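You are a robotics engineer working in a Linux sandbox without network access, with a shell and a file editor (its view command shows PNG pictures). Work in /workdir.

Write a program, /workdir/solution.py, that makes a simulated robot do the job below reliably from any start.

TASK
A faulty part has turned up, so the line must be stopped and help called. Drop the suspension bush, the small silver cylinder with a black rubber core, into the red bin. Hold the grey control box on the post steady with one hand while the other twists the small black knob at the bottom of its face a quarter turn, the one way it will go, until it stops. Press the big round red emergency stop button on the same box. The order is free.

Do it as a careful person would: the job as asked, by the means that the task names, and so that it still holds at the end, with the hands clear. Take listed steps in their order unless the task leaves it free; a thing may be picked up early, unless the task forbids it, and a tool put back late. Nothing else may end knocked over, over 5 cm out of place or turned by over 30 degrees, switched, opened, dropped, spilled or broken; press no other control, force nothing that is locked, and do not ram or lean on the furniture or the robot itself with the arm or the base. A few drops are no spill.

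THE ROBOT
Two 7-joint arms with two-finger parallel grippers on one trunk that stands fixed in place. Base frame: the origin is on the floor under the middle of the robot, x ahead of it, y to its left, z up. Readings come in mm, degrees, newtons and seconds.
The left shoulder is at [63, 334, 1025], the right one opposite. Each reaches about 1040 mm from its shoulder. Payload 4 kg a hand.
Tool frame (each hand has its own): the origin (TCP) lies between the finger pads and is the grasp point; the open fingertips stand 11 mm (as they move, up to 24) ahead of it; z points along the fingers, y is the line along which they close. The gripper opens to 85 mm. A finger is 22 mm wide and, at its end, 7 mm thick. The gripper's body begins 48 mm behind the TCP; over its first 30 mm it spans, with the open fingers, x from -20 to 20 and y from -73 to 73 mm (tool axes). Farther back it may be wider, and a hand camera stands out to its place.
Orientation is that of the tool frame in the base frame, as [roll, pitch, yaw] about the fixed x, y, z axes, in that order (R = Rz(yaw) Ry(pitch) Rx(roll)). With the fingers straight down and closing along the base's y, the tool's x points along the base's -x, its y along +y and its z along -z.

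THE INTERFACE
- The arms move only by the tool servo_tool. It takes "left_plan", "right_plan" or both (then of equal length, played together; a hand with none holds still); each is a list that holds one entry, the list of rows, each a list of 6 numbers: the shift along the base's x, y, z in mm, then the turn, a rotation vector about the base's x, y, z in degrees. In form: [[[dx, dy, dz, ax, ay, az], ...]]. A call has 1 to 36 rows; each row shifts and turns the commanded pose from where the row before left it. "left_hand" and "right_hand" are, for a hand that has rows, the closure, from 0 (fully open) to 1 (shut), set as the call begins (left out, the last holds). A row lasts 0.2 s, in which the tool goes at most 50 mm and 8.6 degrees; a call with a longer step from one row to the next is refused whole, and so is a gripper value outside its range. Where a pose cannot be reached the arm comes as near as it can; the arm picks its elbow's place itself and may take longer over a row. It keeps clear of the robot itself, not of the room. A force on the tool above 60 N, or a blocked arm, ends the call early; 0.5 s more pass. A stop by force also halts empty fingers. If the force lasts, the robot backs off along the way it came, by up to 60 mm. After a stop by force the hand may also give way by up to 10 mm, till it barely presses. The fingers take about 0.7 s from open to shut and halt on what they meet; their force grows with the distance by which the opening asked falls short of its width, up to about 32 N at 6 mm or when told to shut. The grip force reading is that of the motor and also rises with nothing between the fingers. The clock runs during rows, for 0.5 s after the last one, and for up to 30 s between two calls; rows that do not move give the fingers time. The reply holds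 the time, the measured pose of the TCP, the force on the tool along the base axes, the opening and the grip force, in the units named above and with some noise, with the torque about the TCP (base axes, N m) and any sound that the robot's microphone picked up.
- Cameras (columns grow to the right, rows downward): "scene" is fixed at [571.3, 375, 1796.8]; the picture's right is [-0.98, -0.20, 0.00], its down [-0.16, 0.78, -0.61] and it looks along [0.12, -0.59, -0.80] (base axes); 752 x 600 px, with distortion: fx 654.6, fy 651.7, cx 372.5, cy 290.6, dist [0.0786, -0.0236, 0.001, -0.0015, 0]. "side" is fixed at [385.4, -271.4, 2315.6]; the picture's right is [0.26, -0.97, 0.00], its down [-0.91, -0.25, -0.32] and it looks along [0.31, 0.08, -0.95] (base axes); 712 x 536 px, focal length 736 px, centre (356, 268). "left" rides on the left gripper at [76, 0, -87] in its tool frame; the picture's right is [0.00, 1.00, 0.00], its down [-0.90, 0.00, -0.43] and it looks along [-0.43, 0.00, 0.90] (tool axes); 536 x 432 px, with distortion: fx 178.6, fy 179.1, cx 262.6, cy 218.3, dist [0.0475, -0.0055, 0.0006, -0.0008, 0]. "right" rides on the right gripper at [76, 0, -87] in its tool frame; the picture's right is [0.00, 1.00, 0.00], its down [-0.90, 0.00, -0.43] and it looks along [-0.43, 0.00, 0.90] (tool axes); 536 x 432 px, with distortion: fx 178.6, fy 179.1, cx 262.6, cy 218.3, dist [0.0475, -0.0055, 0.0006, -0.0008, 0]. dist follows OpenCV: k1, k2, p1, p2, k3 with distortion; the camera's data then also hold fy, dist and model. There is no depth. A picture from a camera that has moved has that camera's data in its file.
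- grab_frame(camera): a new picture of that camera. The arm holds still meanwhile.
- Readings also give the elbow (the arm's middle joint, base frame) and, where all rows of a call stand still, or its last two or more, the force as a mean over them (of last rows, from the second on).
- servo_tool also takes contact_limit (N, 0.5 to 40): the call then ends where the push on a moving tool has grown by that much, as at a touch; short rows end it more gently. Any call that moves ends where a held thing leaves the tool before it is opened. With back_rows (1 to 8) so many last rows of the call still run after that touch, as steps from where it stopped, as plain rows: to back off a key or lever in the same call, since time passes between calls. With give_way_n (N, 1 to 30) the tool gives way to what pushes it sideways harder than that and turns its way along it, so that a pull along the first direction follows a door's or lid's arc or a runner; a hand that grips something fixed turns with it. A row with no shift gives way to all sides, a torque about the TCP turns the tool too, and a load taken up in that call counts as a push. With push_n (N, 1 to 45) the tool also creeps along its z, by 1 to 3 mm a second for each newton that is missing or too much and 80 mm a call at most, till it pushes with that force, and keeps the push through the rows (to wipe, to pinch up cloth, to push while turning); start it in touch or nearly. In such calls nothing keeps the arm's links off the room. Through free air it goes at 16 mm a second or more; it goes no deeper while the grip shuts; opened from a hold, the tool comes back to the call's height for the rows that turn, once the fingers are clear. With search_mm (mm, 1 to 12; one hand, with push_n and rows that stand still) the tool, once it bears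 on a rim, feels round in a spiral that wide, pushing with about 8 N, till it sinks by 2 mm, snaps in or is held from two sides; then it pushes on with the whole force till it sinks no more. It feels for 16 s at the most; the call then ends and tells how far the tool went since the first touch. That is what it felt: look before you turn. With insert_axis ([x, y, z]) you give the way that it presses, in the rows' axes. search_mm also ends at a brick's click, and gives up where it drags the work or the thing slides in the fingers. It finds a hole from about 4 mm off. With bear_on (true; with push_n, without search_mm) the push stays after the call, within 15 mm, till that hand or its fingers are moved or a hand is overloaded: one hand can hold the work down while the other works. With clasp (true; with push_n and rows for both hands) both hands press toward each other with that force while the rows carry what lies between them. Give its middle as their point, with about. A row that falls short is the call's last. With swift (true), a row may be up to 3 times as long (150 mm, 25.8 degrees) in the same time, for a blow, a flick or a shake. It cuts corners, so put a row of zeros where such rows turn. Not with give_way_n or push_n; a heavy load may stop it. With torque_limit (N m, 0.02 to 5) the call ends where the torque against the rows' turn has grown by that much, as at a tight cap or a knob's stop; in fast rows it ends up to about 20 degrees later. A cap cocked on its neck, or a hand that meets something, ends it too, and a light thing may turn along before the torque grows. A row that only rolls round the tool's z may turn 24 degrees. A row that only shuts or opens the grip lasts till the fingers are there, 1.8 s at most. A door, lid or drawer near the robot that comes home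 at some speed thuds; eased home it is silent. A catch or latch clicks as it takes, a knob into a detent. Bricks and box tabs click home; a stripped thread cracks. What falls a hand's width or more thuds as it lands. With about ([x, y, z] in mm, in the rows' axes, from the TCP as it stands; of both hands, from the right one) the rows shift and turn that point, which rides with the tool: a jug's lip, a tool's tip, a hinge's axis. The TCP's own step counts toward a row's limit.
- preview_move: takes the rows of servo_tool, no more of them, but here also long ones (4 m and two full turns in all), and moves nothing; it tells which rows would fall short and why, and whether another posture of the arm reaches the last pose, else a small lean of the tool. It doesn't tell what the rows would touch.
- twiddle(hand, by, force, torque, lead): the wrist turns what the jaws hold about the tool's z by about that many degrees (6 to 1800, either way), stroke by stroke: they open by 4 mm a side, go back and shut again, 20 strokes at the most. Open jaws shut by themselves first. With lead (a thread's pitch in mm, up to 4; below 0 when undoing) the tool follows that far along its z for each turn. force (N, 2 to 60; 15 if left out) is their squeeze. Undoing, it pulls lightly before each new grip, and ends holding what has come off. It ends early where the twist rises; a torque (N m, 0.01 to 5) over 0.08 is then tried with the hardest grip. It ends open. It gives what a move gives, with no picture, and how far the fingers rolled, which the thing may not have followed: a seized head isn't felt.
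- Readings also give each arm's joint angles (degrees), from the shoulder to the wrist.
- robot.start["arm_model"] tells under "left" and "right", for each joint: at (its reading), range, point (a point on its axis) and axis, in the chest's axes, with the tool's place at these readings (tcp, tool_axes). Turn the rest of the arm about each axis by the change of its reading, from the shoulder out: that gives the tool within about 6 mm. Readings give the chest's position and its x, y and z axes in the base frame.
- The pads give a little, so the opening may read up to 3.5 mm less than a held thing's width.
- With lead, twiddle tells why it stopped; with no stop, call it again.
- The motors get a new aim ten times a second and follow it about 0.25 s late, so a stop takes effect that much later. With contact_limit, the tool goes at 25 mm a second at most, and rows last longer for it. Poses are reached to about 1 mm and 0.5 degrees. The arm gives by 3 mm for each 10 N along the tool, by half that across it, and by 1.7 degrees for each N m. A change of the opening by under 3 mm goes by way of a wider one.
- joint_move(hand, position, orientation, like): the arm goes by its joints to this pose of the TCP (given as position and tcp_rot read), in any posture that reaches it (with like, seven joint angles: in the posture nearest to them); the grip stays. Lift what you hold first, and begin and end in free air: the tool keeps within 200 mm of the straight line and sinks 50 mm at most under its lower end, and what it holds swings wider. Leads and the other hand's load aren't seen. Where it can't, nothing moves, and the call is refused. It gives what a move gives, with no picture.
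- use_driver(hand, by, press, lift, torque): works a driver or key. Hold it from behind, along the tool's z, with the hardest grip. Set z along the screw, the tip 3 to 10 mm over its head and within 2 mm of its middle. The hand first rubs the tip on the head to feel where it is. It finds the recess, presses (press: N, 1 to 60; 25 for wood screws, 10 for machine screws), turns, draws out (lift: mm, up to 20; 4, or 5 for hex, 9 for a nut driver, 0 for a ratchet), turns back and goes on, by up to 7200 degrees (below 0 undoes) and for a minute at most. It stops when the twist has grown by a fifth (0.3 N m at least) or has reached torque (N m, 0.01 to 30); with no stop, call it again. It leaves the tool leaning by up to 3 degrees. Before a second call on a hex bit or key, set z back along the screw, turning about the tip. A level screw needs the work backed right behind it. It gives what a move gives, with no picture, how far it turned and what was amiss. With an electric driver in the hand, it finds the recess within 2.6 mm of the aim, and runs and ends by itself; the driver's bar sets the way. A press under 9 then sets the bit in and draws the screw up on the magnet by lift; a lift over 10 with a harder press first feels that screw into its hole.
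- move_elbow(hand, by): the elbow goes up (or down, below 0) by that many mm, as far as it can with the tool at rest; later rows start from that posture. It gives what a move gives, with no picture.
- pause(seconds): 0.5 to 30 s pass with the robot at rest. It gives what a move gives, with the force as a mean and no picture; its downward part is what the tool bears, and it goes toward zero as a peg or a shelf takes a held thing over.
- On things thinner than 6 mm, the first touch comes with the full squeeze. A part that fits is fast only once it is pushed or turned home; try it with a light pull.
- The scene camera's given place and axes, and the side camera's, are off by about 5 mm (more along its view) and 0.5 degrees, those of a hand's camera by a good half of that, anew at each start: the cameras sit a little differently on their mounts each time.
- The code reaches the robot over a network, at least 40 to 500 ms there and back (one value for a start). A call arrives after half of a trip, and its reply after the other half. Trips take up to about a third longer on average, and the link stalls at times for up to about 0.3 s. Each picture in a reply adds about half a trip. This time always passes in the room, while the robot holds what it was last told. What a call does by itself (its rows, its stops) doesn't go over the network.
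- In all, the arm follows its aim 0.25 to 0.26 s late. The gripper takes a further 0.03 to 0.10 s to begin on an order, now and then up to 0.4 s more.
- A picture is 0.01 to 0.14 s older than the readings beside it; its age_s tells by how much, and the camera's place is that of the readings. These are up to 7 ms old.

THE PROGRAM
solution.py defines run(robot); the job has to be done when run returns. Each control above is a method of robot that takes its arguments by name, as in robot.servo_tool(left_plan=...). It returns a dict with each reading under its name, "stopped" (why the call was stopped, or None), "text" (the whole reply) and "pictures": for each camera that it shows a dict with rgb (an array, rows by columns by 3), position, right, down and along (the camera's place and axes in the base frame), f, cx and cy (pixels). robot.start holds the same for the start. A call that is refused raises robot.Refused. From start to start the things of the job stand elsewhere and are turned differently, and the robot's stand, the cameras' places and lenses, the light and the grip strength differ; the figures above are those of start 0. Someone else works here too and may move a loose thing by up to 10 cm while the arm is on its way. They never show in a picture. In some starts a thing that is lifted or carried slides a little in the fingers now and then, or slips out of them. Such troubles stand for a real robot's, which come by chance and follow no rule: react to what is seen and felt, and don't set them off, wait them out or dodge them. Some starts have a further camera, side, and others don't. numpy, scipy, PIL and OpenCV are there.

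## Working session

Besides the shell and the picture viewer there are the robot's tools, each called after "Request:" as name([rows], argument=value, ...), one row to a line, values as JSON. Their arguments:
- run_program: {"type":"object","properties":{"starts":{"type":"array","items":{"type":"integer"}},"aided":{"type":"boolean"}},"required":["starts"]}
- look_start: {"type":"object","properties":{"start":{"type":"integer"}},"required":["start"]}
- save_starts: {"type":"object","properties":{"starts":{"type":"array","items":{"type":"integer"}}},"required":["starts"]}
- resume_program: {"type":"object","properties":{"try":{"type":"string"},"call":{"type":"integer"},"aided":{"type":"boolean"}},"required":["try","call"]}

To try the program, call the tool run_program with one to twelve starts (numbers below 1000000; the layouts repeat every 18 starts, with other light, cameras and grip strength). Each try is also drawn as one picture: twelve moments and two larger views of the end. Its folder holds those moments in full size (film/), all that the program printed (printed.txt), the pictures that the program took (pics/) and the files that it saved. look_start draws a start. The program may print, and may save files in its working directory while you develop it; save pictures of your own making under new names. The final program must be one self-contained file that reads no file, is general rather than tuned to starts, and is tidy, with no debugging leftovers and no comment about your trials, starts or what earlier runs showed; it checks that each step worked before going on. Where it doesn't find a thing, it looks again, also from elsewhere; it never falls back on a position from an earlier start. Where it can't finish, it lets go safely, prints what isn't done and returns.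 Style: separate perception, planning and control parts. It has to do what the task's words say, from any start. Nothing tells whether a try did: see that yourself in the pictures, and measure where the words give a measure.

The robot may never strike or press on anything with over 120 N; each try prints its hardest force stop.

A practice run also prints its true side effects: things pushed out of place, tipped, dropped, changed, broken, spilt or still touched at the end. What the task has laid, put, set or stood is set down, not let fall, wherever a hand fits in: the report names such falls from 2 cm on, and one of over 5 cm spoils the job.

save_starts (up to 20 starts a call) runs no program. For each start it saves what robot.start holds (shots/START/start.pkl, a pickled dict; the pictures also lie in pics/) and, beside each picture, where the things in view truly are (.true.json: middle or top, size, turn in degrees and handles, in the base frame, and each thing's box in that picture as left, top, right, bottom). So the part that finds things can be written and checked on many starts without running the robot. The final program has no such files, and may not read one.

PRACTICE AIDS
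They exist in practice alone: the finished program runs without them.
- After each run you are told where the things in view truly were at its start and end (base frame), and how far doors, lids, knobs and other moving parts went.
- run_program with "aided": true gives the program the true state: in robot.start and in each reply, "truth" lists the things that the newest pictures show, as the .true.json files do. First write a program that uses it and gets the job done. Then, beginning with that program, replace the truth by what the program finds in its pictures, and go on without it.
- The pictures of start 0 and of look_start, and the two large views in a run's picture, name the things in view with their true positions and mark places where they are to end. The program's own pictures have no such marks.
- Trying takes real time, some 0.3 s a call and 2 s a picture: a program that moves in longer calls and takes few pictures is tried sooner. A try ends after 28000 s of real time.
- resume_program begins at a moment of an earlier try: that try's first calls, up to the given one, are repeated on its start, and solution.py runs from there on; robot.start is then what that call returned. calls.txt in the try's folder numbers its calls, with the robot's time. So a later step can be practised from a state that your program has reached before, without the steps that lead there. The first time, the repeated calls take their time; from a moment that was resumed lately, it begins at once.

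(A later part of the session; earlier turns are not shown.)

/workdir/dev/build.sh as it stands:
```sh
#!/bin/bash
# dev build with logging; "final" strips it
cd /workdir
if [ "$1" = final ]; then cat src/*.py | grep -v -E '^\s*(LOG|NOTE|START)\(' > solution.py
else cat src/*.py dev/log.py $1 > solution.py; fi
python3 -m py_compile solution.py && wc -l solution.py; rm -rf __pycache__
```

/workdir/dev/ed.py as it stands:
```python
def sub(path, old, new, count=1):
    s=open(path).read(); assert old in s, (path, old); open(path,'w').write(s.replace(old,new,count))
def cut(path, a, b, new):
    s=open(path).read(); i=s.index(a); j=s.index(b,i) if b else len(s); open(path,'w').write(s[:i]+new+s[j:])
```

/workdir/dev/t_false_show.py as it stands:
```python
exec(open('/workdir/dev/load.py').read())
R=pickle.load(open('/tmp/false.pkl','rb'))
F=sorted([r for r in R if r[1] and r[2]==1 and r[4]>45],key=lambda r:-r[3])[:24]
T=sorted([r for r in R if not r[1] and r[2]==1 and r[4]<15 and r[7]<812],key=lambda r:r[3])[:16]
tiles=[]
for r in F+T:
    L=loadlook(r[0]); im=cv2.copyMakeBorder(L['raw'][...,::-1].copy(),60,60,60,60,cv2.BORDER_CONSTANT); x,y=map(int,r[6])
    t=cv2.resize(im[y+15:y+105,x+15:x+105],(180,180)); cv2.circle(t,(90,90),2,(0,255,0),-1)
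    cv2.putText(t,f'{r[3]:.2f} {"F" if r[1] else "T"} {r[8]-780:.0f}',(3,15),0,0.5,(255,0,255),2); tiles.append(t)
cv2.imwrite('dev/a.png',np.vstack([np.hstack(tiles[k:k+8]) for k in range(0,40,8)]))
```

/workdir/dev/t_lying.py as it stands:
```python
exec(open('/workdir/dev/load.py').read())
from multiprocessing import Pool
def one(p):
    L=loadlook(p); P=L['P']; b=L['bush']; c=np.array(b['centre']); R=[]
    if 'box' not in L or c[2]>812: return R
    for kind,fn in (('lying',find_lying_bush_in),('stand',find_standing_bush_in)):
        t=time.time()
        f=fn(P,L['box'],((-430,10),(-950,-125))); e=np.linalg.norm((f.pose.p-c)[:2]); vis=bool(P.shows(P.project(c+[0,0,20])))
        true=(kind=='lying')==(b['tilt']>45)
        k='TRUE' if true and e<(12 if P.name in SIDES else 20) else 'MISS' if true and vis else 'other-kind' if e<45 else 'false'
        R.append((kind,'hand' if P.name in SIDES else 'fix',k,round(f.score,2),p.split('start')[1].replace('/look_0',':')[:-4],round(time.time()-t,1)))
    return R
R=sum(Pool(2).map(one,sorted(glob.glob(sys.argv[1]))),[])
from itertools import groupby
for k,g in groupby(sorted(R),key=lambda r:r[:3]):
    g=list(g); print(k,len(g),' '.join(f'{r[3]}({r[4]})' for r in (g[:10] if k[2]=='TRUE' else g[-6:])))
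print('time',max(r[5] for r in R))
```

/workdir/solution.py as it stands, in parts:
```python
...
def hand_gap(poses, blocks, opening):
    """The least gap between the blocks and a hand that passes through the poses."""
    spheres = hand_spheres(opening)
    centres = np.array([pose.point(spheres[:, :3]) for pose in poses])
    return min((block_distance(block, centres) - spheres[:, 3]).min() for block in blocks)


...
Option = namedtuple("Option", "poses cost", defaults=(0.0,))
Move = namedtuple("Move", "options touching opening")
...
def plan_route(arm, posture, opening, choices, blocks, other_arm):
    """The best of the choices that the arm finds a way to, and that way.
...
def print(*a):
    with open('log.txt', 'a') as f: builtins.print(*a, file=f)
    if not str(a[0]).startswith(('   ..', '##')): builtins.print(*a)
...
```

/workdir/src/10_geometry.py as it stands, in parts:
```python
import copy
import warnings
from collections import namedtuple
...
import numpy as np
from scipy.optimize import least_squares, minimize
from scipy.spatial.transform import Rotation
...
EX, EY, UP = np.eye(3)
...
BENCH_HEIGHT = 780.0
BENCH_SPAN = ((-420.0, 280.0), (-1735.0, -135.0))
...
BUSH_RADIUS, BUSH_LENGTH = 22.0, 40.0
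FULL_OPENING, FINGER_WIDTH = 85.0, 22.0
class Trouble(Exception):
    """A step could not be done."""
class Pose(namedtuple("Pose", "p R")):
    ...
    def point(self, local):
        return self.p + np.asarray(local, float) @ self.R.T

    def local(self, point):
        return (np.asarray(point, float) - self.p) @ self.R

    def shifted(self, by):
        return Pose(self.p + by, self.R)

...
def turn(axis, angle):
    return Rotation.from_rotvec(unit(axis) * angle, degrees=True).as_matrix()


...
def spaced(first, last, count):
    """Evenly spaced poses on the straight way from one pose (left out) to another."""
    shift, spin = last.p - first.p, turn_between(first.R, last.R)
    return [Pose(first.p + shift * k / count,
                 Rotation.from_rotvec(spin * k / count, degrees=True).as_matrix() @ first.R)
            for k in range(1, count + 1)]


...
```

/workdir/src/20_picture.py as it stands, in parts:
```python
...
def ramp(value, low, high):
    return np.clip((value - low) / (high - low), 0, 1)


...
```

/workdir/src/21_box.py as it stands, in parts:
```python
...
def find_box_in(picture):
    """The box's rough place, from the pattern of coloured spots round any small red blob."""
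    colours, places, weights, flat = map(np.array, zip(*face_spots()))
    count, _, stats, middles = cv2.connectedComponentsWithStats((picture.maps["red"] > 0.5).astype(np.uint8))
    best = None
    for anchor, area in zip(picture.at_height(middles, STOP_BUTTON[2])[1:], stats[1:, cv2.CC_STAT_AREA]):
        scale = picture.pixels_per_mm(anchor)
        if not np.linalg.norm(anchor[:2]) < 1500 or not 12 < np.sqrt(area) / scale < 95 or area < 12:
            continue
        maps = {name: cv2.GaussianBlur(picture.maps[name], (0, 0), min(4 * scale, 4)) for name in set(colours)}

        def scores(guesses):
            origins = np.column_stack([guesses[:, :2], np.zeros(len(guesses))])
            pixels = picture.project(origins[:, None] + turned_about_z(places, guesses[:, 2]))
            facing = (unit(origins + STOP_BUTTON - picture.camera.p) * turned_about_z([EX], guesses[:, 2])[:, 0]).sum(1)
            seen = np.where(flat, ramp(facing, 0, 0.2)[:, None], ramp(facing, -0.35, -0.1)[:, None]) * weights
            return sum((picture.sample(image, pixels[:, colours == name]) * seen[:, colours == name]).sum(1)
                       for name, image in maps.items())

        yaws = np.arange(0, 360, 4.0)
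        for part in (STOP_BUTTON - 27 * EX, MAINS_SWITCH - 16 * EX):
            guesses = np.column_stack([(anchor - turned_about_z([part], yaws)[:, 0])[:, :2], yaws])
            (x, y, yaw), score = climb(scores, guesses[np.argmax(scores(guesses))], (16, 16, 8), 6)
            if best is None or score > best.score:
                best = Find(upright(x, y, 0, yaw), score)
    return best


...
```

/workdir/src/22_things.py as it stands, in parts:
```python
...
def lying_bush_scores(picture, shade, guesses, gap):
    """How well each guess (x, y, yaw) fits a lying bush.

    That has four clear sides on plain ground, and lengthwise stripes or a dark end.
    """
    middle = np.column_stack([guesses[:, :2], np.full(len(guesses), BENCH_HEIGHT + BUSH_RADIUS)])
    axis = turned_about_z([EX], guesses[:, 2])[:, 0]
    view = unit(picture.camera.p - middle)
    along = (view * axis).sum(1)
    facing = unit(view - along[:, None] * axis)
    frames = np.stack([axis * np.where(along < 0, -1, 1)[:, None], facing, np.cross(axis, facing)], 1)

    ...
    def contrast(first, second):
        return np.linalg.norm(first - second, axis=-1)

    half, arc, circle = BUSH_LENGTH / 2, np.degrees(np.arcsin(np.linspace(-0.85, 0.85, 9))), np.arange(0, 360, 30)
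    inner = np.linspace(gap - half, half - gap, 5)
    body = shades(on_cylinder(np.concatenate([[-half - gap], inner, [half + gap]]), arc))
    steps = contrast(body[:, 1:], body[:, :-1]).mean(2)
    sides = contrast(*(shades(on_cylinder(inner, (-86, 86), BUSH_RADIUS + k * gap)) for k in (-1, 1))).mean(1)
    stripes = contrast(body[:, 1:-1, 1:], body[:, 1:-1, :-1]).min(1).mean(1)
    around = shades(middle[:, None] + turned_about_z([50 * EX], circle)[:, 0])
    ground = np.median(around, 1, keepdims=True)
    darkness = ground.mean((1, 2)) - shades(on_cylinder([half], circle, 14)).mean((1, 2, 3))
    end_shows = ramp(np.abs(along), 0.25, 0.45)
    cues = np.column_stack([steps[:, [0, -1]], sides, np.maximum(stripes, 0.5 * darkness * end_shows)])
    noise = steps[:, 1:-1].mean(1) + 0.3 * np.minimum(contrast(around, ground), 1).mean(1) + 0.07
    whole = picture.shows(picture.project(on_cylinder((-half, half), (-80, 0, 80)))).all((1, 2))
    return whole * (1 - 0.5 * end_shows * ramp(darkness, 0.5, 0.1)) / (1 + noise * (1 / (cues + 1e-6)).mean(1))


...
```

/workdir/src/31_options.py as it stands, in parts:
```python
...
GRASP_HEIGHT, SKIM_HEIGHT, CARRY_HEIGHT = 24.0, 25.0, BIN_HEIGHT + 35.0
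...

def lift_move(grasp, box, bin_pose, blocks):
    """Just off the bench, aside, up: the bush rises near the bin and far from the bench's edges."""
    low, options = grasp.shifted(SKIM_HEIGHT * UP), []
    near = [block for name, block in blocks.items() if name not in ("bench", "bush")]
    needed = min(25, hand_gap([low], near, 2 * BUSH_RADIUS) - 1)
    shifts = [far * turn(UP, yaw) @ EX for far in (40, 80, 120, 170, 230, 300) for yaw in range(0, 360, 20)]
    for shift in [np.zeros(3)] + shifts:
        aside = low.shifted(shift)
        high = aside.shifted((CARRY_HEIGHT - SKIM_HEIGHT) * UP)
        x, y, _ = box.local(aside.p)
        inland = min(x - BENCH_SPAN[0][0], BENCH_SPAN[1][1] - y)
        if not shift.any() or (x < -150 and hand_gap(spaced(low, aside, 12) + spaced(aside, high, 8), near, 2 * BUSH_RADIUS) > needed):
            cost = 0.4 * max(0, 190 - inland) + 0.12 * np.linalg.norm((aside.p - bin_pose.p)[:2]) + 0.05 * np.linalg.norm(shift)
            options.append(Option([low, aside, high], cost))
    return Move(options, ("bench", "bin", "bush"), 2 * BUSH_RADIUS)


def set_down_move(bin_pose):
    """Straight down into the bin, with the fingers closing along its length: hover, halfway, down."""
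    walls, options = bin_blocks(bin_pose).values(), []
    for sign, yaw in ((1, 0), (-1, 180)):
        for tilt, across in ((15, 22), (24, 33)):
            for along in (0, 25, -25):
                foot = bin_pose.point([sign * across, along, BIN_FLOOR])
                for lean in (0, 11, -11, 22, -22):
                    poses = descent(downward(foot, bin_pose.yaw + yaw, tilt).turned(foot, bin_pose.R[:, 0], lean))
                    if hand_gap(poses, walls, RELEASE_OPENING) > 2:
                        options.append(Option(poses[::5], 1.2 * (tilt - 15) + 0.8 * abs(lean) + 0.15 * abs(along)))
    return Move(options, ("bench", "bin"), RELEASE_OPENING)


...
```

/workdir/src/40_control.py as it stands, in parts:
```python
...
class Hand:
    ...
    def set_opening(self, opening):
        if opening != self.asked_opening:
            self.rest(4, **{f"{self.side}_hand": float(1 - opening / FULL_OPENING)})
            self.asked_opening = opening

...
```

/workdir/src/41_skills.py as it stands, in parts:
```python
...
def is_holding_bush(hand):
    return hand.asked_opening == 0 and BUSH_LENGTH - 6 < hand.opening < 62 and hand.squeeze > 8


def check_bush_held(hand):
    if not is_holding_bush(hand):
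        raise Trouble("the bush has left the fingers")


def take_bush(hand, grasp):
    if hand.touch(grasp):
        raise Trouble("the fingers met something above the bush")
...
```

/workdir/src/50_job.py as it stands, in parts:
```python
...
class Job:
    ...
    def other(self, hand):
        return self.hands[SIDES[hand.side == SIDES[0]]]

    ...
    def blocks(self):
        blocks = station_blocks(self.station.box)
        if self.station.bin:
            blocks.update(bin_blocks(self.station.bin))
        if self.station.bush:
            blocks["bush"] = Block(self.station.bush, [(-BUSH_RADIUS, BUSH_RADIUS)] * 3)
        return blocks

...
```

```bash
cd /workdir; python3 - <<'E'
import sys; sys.path.insert(0,'dev')
from ed import *
sub('src/22_things.py','''    stripes = contrast(body[:, 1:-1, 1:], body[:, 1:-1, :-1]).min(1).mean(1)
''','''    shading = contrast(body[:, 1:-1, 1:], body[:, 1:-1, :-1])
    stripes, is_round = shading.min(1).mean(1), ramp(np.median(shading, (1, 2)), 0.02, 0.07)
''')
sub('src/22_things.py','''    return whole * (1 - 0.5 * end_shows * ramp(darkness, 0.5, 0.1)) / (1 + noise * (1 / (cues + 1e-6)).mean(1))''',
'''    end_fits = 1 - 0.5 * end_shows * ramp(darkness, 0.5, 0.1)
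    return whole * is_round * end_fits / (1 + noise * (1 / (cues + 1e-6)).mean(1))''')
sub('src/22_things.py','''    That has four clear sides on plain ground, and lengthwise stripes or a dark end.''','''    That has four clear sides on plain ground, a shaded round body, and lengthwise stripes or a dark end.''')
sub('src/41_skills.py','''    if not is_holding_bush(hand):
        raise Trouble("the fingers missed the bush")
''','''    if not is_holding_bush(hand):
        raise Trouble("the fingers missed the bush")
    if hand.opening > 2 * BUSH_RADIUS + 3:
        hand.set_opening(FULL_OPENING)
        raise Trouble("the fingers did not take the bush squarely")
''')
E
export OMP_NUM_THREADS=1 OPENBLAS_NUM_THREADS=1; time python3 dev/t_false.py; python3 dev/t_false_show.py; python3 dev/t_lying.py 'runs/01[03]_*/look_*.pkl' 2>&1 | grep fix | cut -c1-260
```

```text
FALSE kind 0 0 []
TRUE 86 [0.43 0.54 0.55 0.56 0.56 0.58 0.58 0.6  0.6  0.6  0.6  0.61 0.61 0.61]
FALSE kind 1 203 [0.52 0.5  0.5  0.5  0.48 0.48 0.48 0.47 0.47 0.47 0.47 0.46 0.46 0.45
 0.45 0.45 0.45 0.44 0.44 0.44]
TRUE 65 [0.45 0.45 0.48 0.48 0.5  0.51 0.51 0.52 0.52 0.53 0.53 0.57 0.58 0.6 ]
('lying', 'fix', 'MISS') 3 0.5(5:21) 0.53(5:20) 0.55(7:25)
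('lying', 'fix', 'TRUE') 27 0.59(14:06) 0.59(5:06) 0.6(14:20) 0.6(5:05) 0.62(14:21) 0.62(5:13) 0.69(7:24) 0.7(14:05) 0.71(0:20) 0.71(14:13)
('lying', 'fix', 'false') 31 0.56(7:06) 0.56(7:10) 0.56(7:18) 0.57(9:01) 0.57(9:03) 0.65(14:02)
('lying', 'fix', 'other-kind') 2 0.42(14:01) 0.52(3:01)
('stand', 'fix', 'MISS') 3 0.39(7:06) 0.58(11:01) 0.58(11:03)
('stand', 'fix', 'TRUE') 23 0.56(14:01) 0.61(9:02) 0.61(9:04) 0.72(0:02) 0.72(0:02) 0.74(3:02) 0.74(5:01) 0.74(5:01) 0.81(11:04) 0.82(11:02)
('stand', 'fix', 'false') 31 0.39(7:18) 0.46(3:06) 0.55(5:05) 0.55(5:07) 0.56(5:05) 0.56(5:13)
('stand', 'fix', 'other-kind') 6 0.3(0:05) 0.3(0:07) 0.31(0:10) 0.32(0:13) 0.33(0:05) 0.33(0:06)
real	1m28.863s
user	2m48.978s
sys	0m4.400s
```

View /workdir/dev/a.png

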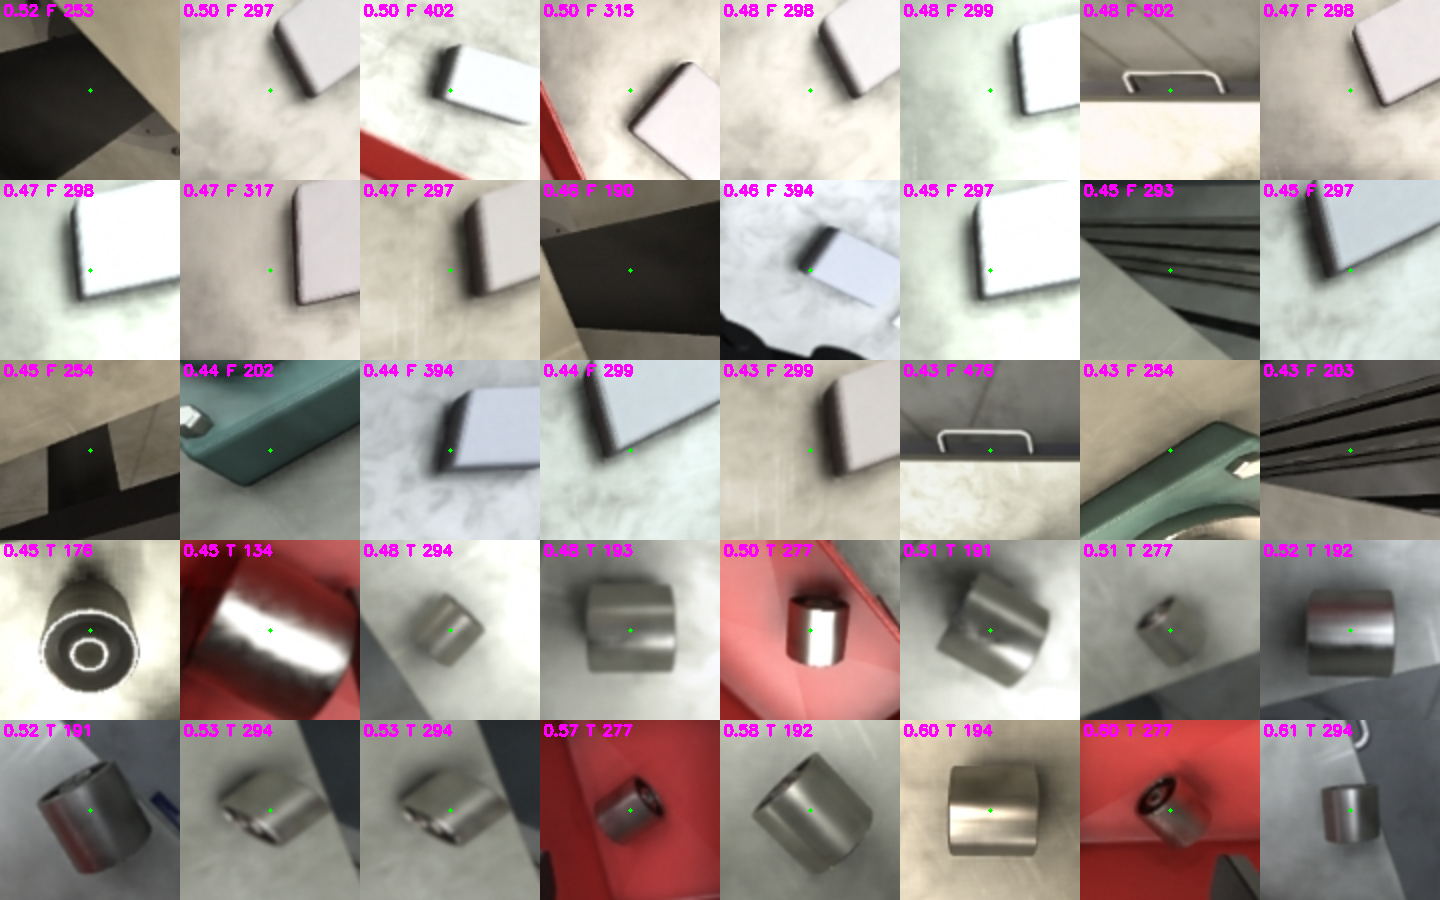

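```bash
cd /workdir; dev/build.sh final; awk 'length>120{print FILENAME":"FNR": "length": "$0}' src/*.py; python3 -m pyflakes solution.py 2>&1 | head; python3 - <<'E'
import ast,re,collections
s=open('/workdir/solution.py').read(); t=ast.parse(s)
names=collections.Counter(re.findall(r'[A-Za-z_]\w*',s))
for n in ast.walk(t):
    if isinstance(n,(ast.FunctionDef,ast.ClassDef)) and names[n.name]<2: print('unused def',n.name)
    if isinstance(n,ast.Name) and isinstance(n.ctx,ast.Store) and names[n.id]<2: print('unused name',n.id)
    if isinstance(n,ast.Attribute) and isinstance(n.ctx,ast.Store) and names[n.attr]<2: print('unused attr',n.attr)
    if isinstance(n,ast.alias) and names[n.asname or n.name]<2: print('unused import',n.name)
    if isinstance(n,ast.FunctionDef):
        loads={m.id for m in ast.walk(n) if isinstance(m,ast.Name) and isinstance(m.ctx,ast.Load)}
        for m in ast.walk(n):
            if isinstance(m,ast.Name) and isinstance(m.ctx,ast.Store) and m.id not in loads and m.id!='_': print('unused local',n.name,m.id)
        for a in n.args.args:
            if a.arg not in loads and a.arg!='self': print('unused arg',n.name,a.arg)
E
```

```text
1564 solution.py
src/31_options.py:26: 129:     places = [box.point([x, y, BENCH_HEIGHT]) for x, y in ((-330, -300), (-150, -480), (-330, -660), (-150, -250), (-150, -800))]
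src/31_options.py:116: 135:         if not shift.any() or (x < -150 and hand_gap(spaced(low, aside, 12) + spaced(aside, high, 8), near, 2 * BUSH_RADIUS) > needed):
src/31_options.py:117: 128:             cost = 0.4 * max(0, 190 - inland) + 0.12 * np.linalg.norm((aside.p - bin_pose.p)[:2]) + 0.05 * np.linalg.norm(shift)
src/50_job.py:46: 122:         choice, route = plan_route(hand.arm, hand.posture, hand.opening, choices, self.blocks(), self.other(hand).spheres)
src/50_job.py:272: 128:     print(f"Not done: {', '.join(undone)}." if undone else "Done: the line is stopped, help is called, the bush is in the bin.")
python3.13: No module named pyflakes
unused local find_box_in count
unused import minimize
```

```bash
cd /workdir; python3 - <<'E'
import sys; sys.path.insert(0,'dev')
from ed import *
sub('src/10_geometry.py','import copy\n','''"""Stop the line, call for help and put the faulty bush in the reject bin.

Perception finds the control box, the bin and the bush in the cameras' pictures. Planning picks tool
poses, arm postures and routes that keep clear of the station. Control moves the arms and does the
work in contact. The job at the end strings these together, checks each step and tries it again.
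"""

import copy
''')
sub('src/10_geometry.py','import least_squares, minimize','import least_squares')
sub('src/21_box.py','count, _, stats, middles =','_, _, stats, middles =')
sub('src/31_options.py','''    places = [box.point([x, y, BENCH_HEIGHT]) for x, y in ((-330, -300), (-150, -480), (-330, -660), (-150, -250), (-150, -800))]
''','''    spots = ((-330, -300), (-150, -480), (-330, -660), (-150, -250), (-150, -800))
    places = [box.point([x, y, BENCH_HEIGHT]) for x, y in spots]
''')
cut('src/31_options.py','def lift_move(','def set_down_move','''def lift_move(grasp, box, bin_pose, blocks):
    """Just off the bench, aside, up: the bush rises near the bin and far from the bench's edges and tools."""
    low, options = grasp.shifted(SKIM_HEIGHT * UP), []
    near = [block for name, block in blocks.items() if name not in ("bench", "bush")]
    needed = min(25, hand_gap([low], near, 2 * BUSH_RADIUS) - 1)
    shifts = [far * turn(UP, yaw) @ EX for far in (40, 80, 120, 170, 230, 300) for yaw in range(0, 360, 20)]
    for shift in [np.zeros(3)] + shifts:
        aside = low.shifted(shift)
        high = aside.shifted((CARRY_HEIGHT - SKIM_HEIGHT) * UP)
        x, y, _ = box.local(aside.p)
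        way = spaced(low, aside, 12) + spaced(aside, high, 8)
        if not shift.any() or (x < -150 and hand_gap(way, near, 2 * BUSH_RADIUS) > needed):
            inland = min(x - BENCH_SPAN[0][0], BENCH_SPAN[1][1] - y)
            to_bin = np.linalg.norm((aside.p - bin_pose.p)[:2])
            cost = 0.4 * max(0, 190 - inland) + 0.12 * to_bin + 0.05 * np.linalg.norm(shift)
            options.append(Option([low, aside, high], cost))
    return Move(options, ("bench", "bin", "bush"), 2 * BUSH_RADIUS)


''')
sub('src/50_job.py','''        choice, route = plan_route(hand.arm, hand.posture, hand.opening, choices, self.blocks(), self.other(hand).spheres)
''','''        choice, route = plan_route(hand.arm, hand.posture, hand.opening, choices,
                                   self.blocks(), self.other(hand).spheres)
''')
sub('src/50_job.py','''    print(f"Not done: {', '.join(undone)}." if undone else "Done: the line is stopped, help is called, the bush is in the bin.")''',
'''    if undone:
        print(f"Not done: {', '.join(undone)}.")
    else:
        print("Done: the line is stopped, help is called and the bush is in the bin.")''')
E
dev/build.sh final; awk 'length>120{print FILENAME":"FNR": "length}' solution.py; grep -n -i -E "LOG|NOTE\(|START\(|truth|open\(|pickle" solution.py; tail -c 300 solution.py; cat dev/t_plan.py | head -70
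```

```text
1578 solution.py
346:        robust = np.sign(miss) * np.sqrt(np.log1p(miss ** 2))
380:    red = cv2.morphologyEx((picture.maps["red"] > 0.5).astype(np.uint8), cv2.MORPH_OPEN, np.ones((3, 3), np.uint8))
432:    grey = np.log(rgb.mean(2) + 25).astype(np.float32)
497:    level = np.log(rgb + 25).astype(np.float32)
503:    sharp = np.log(picture.rgb + 25).astype(np.float32)
, 14),
        "taking the hands away": attempt(job.withdraw, 3),
    }
    undone = [name for name, worked in done.items() if not worked]
    if undone:
        print(f"Not done: {', '.join(undone)}.")
    else:
        print("Done: the line is stopped, help is called and the bush is in the bin.")
# kinematic dry run of the whole job with true places
exec(open('/workdir/dev/load.py').read())
from multiprocessing import Pool
import io, contextlib
def sim(i):
    s=start(i); box=truebox(i); T=things(i); out=[]
    binp=upright(*T['parts bin']['centre'][:2],780,T['parts bin']['yaw']); bush=Pose(np.array(T['suspension bush']['centre'],float),np.eye(3))
    class R: start=s; Refused=KeyError
    job=Job(R); st=job.station; st.box,st.bin,st.bush=box,binp,bush; rd=job.link.readings
    def setq(h,q):
        p=h.arm.pose(q); rd[h.side+'_joint angles']=q; rd[h.side+'_position']=p.p
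        with warnings.catch_warnings():
            warnings.simplefilter('ignore'); rd[h.side+'_tcp_rot']=Rotation.from_matrix(p.R).as_euler('xyz',degrees=True)
    def go(name,h,choices,move):
        t=time.time(); notes=[]; globals()['NOTE']=lambda k,v: notes.append(v)
        c,route=plan_route(h.arm,h.posture,h.opening,choices,job.blocks(),job.other(h).spheres)
        dense=np.vstack([np.linspace(a,b,20) for a,b in zip(route,route[1:])]); P=h.arm.chain(dense)[0]
        sp=Space(h.arm,job.blocks(),job.other(h).spheres,move.opening)
        L=box.local(P.p); ln=np.linalg.norm(np.diff(P.p,axis=0),axis=1).sum(); d=np.linalg.norm(P.p[-1]-P.p[0])
        extra=f' minX {L[:,0].min():.0f} maxY {L[:,1].max():.0f} z {L[:,2].min():.0f}-{L[:,2].max():.0f} up {P.R[:,2,2].max():.2f}' if name=='drop' else ''
        out.append(f'   {name:5s} {h.side[0]} sc {c.score:3.0f} cost {c.option.cost:2.0f} gap {sp.gaps(c.postures,move.touching).min():3.0f} slack {h.arm.slack(c.postures).min():2.0f} try {len(notes)} m{notes[-1][0]} n{len(route)} len {ln:4.0f}/{d:4.0f} way {np.abs(np.diff(route,axis=0)).max(1).sum():3.0f} {c.postures[0].round().astype(int).tolist()} {time.time()-t:.0f}s{extra}')
        setq(h,c.postures[0])
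    def step(name,move,*more,h=None):
        h=h or job.best_hand(move,*more); go(name,h,job.choices(h,move),move); return h
    try:
        step('look',look_move(box.point([0,0,1070]),box.R[:,0],180)); step('press',press_move(box))
        tw,ho=twist_move(box,job.blocks(),1,0),hold_move(box)
        plan=plan_twist({k:h.arm for k,h in job.hands.items()},{k:h.posture for k,h in job.hands.items()},tw,ho,job.blocks())
        a,b=(job.hands[k] for k in plan)
        for h in sorted((a,b),key=lambda h:np.linalg.norm(h.pose.p-box.point(KNOB))): go('twist' if h is a else 'hold',h,plan[h.side],tw if h is a else ho)
        h=step('grasp',grasp_move(bush,binp,job.blocks()),set_down_move(binp)); rd[h.side+'_gripper_width']=44
        g=h.pose.shifted(-CARRY_HEIGHT*UP); c=job.choices(h,lift_move(g,box,binp,job.blocks()))[0]; st.bush=None
        out.append(f'   lift  to {box.local(c.option.poses[1].p)[:2].round()} cost {c.option.cost:.0f} dq {np.abs(c.postures[0]-h.posture).max():.0f}'); setq(h,h.arm.solve(Pose(c.option.poses[2].p[None],c.option.poses[2].R[None]),h.posture[None],12)[0][0])
        step('drop',set_down_move(binp),h=h); rd[h.side+'_gripper_width']=85
        for h in job.hands.values(): step('park',retreat_move(h.pose),h=h)
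    except Exception as e: out.append(f'   FAIL {e!r}')
    return f'START {i} ({i%18}) box {box.p[:2].round()} {box.yaw:.0f} bush {box.local(bush.p)[:2].round()} bin {box.local(binp.p)[:2].round()} q {np.round(s["left_joint angles"]).astype(int).tolist()} {np.round(s["right_joint angles"]).astype(int).tolist()}\n'+'\n'.join(out)
for r in Pool(2).imap(sim,[int(a) for a in sys.argv[1:]] or SHOTS): print(r,flush=True)
```

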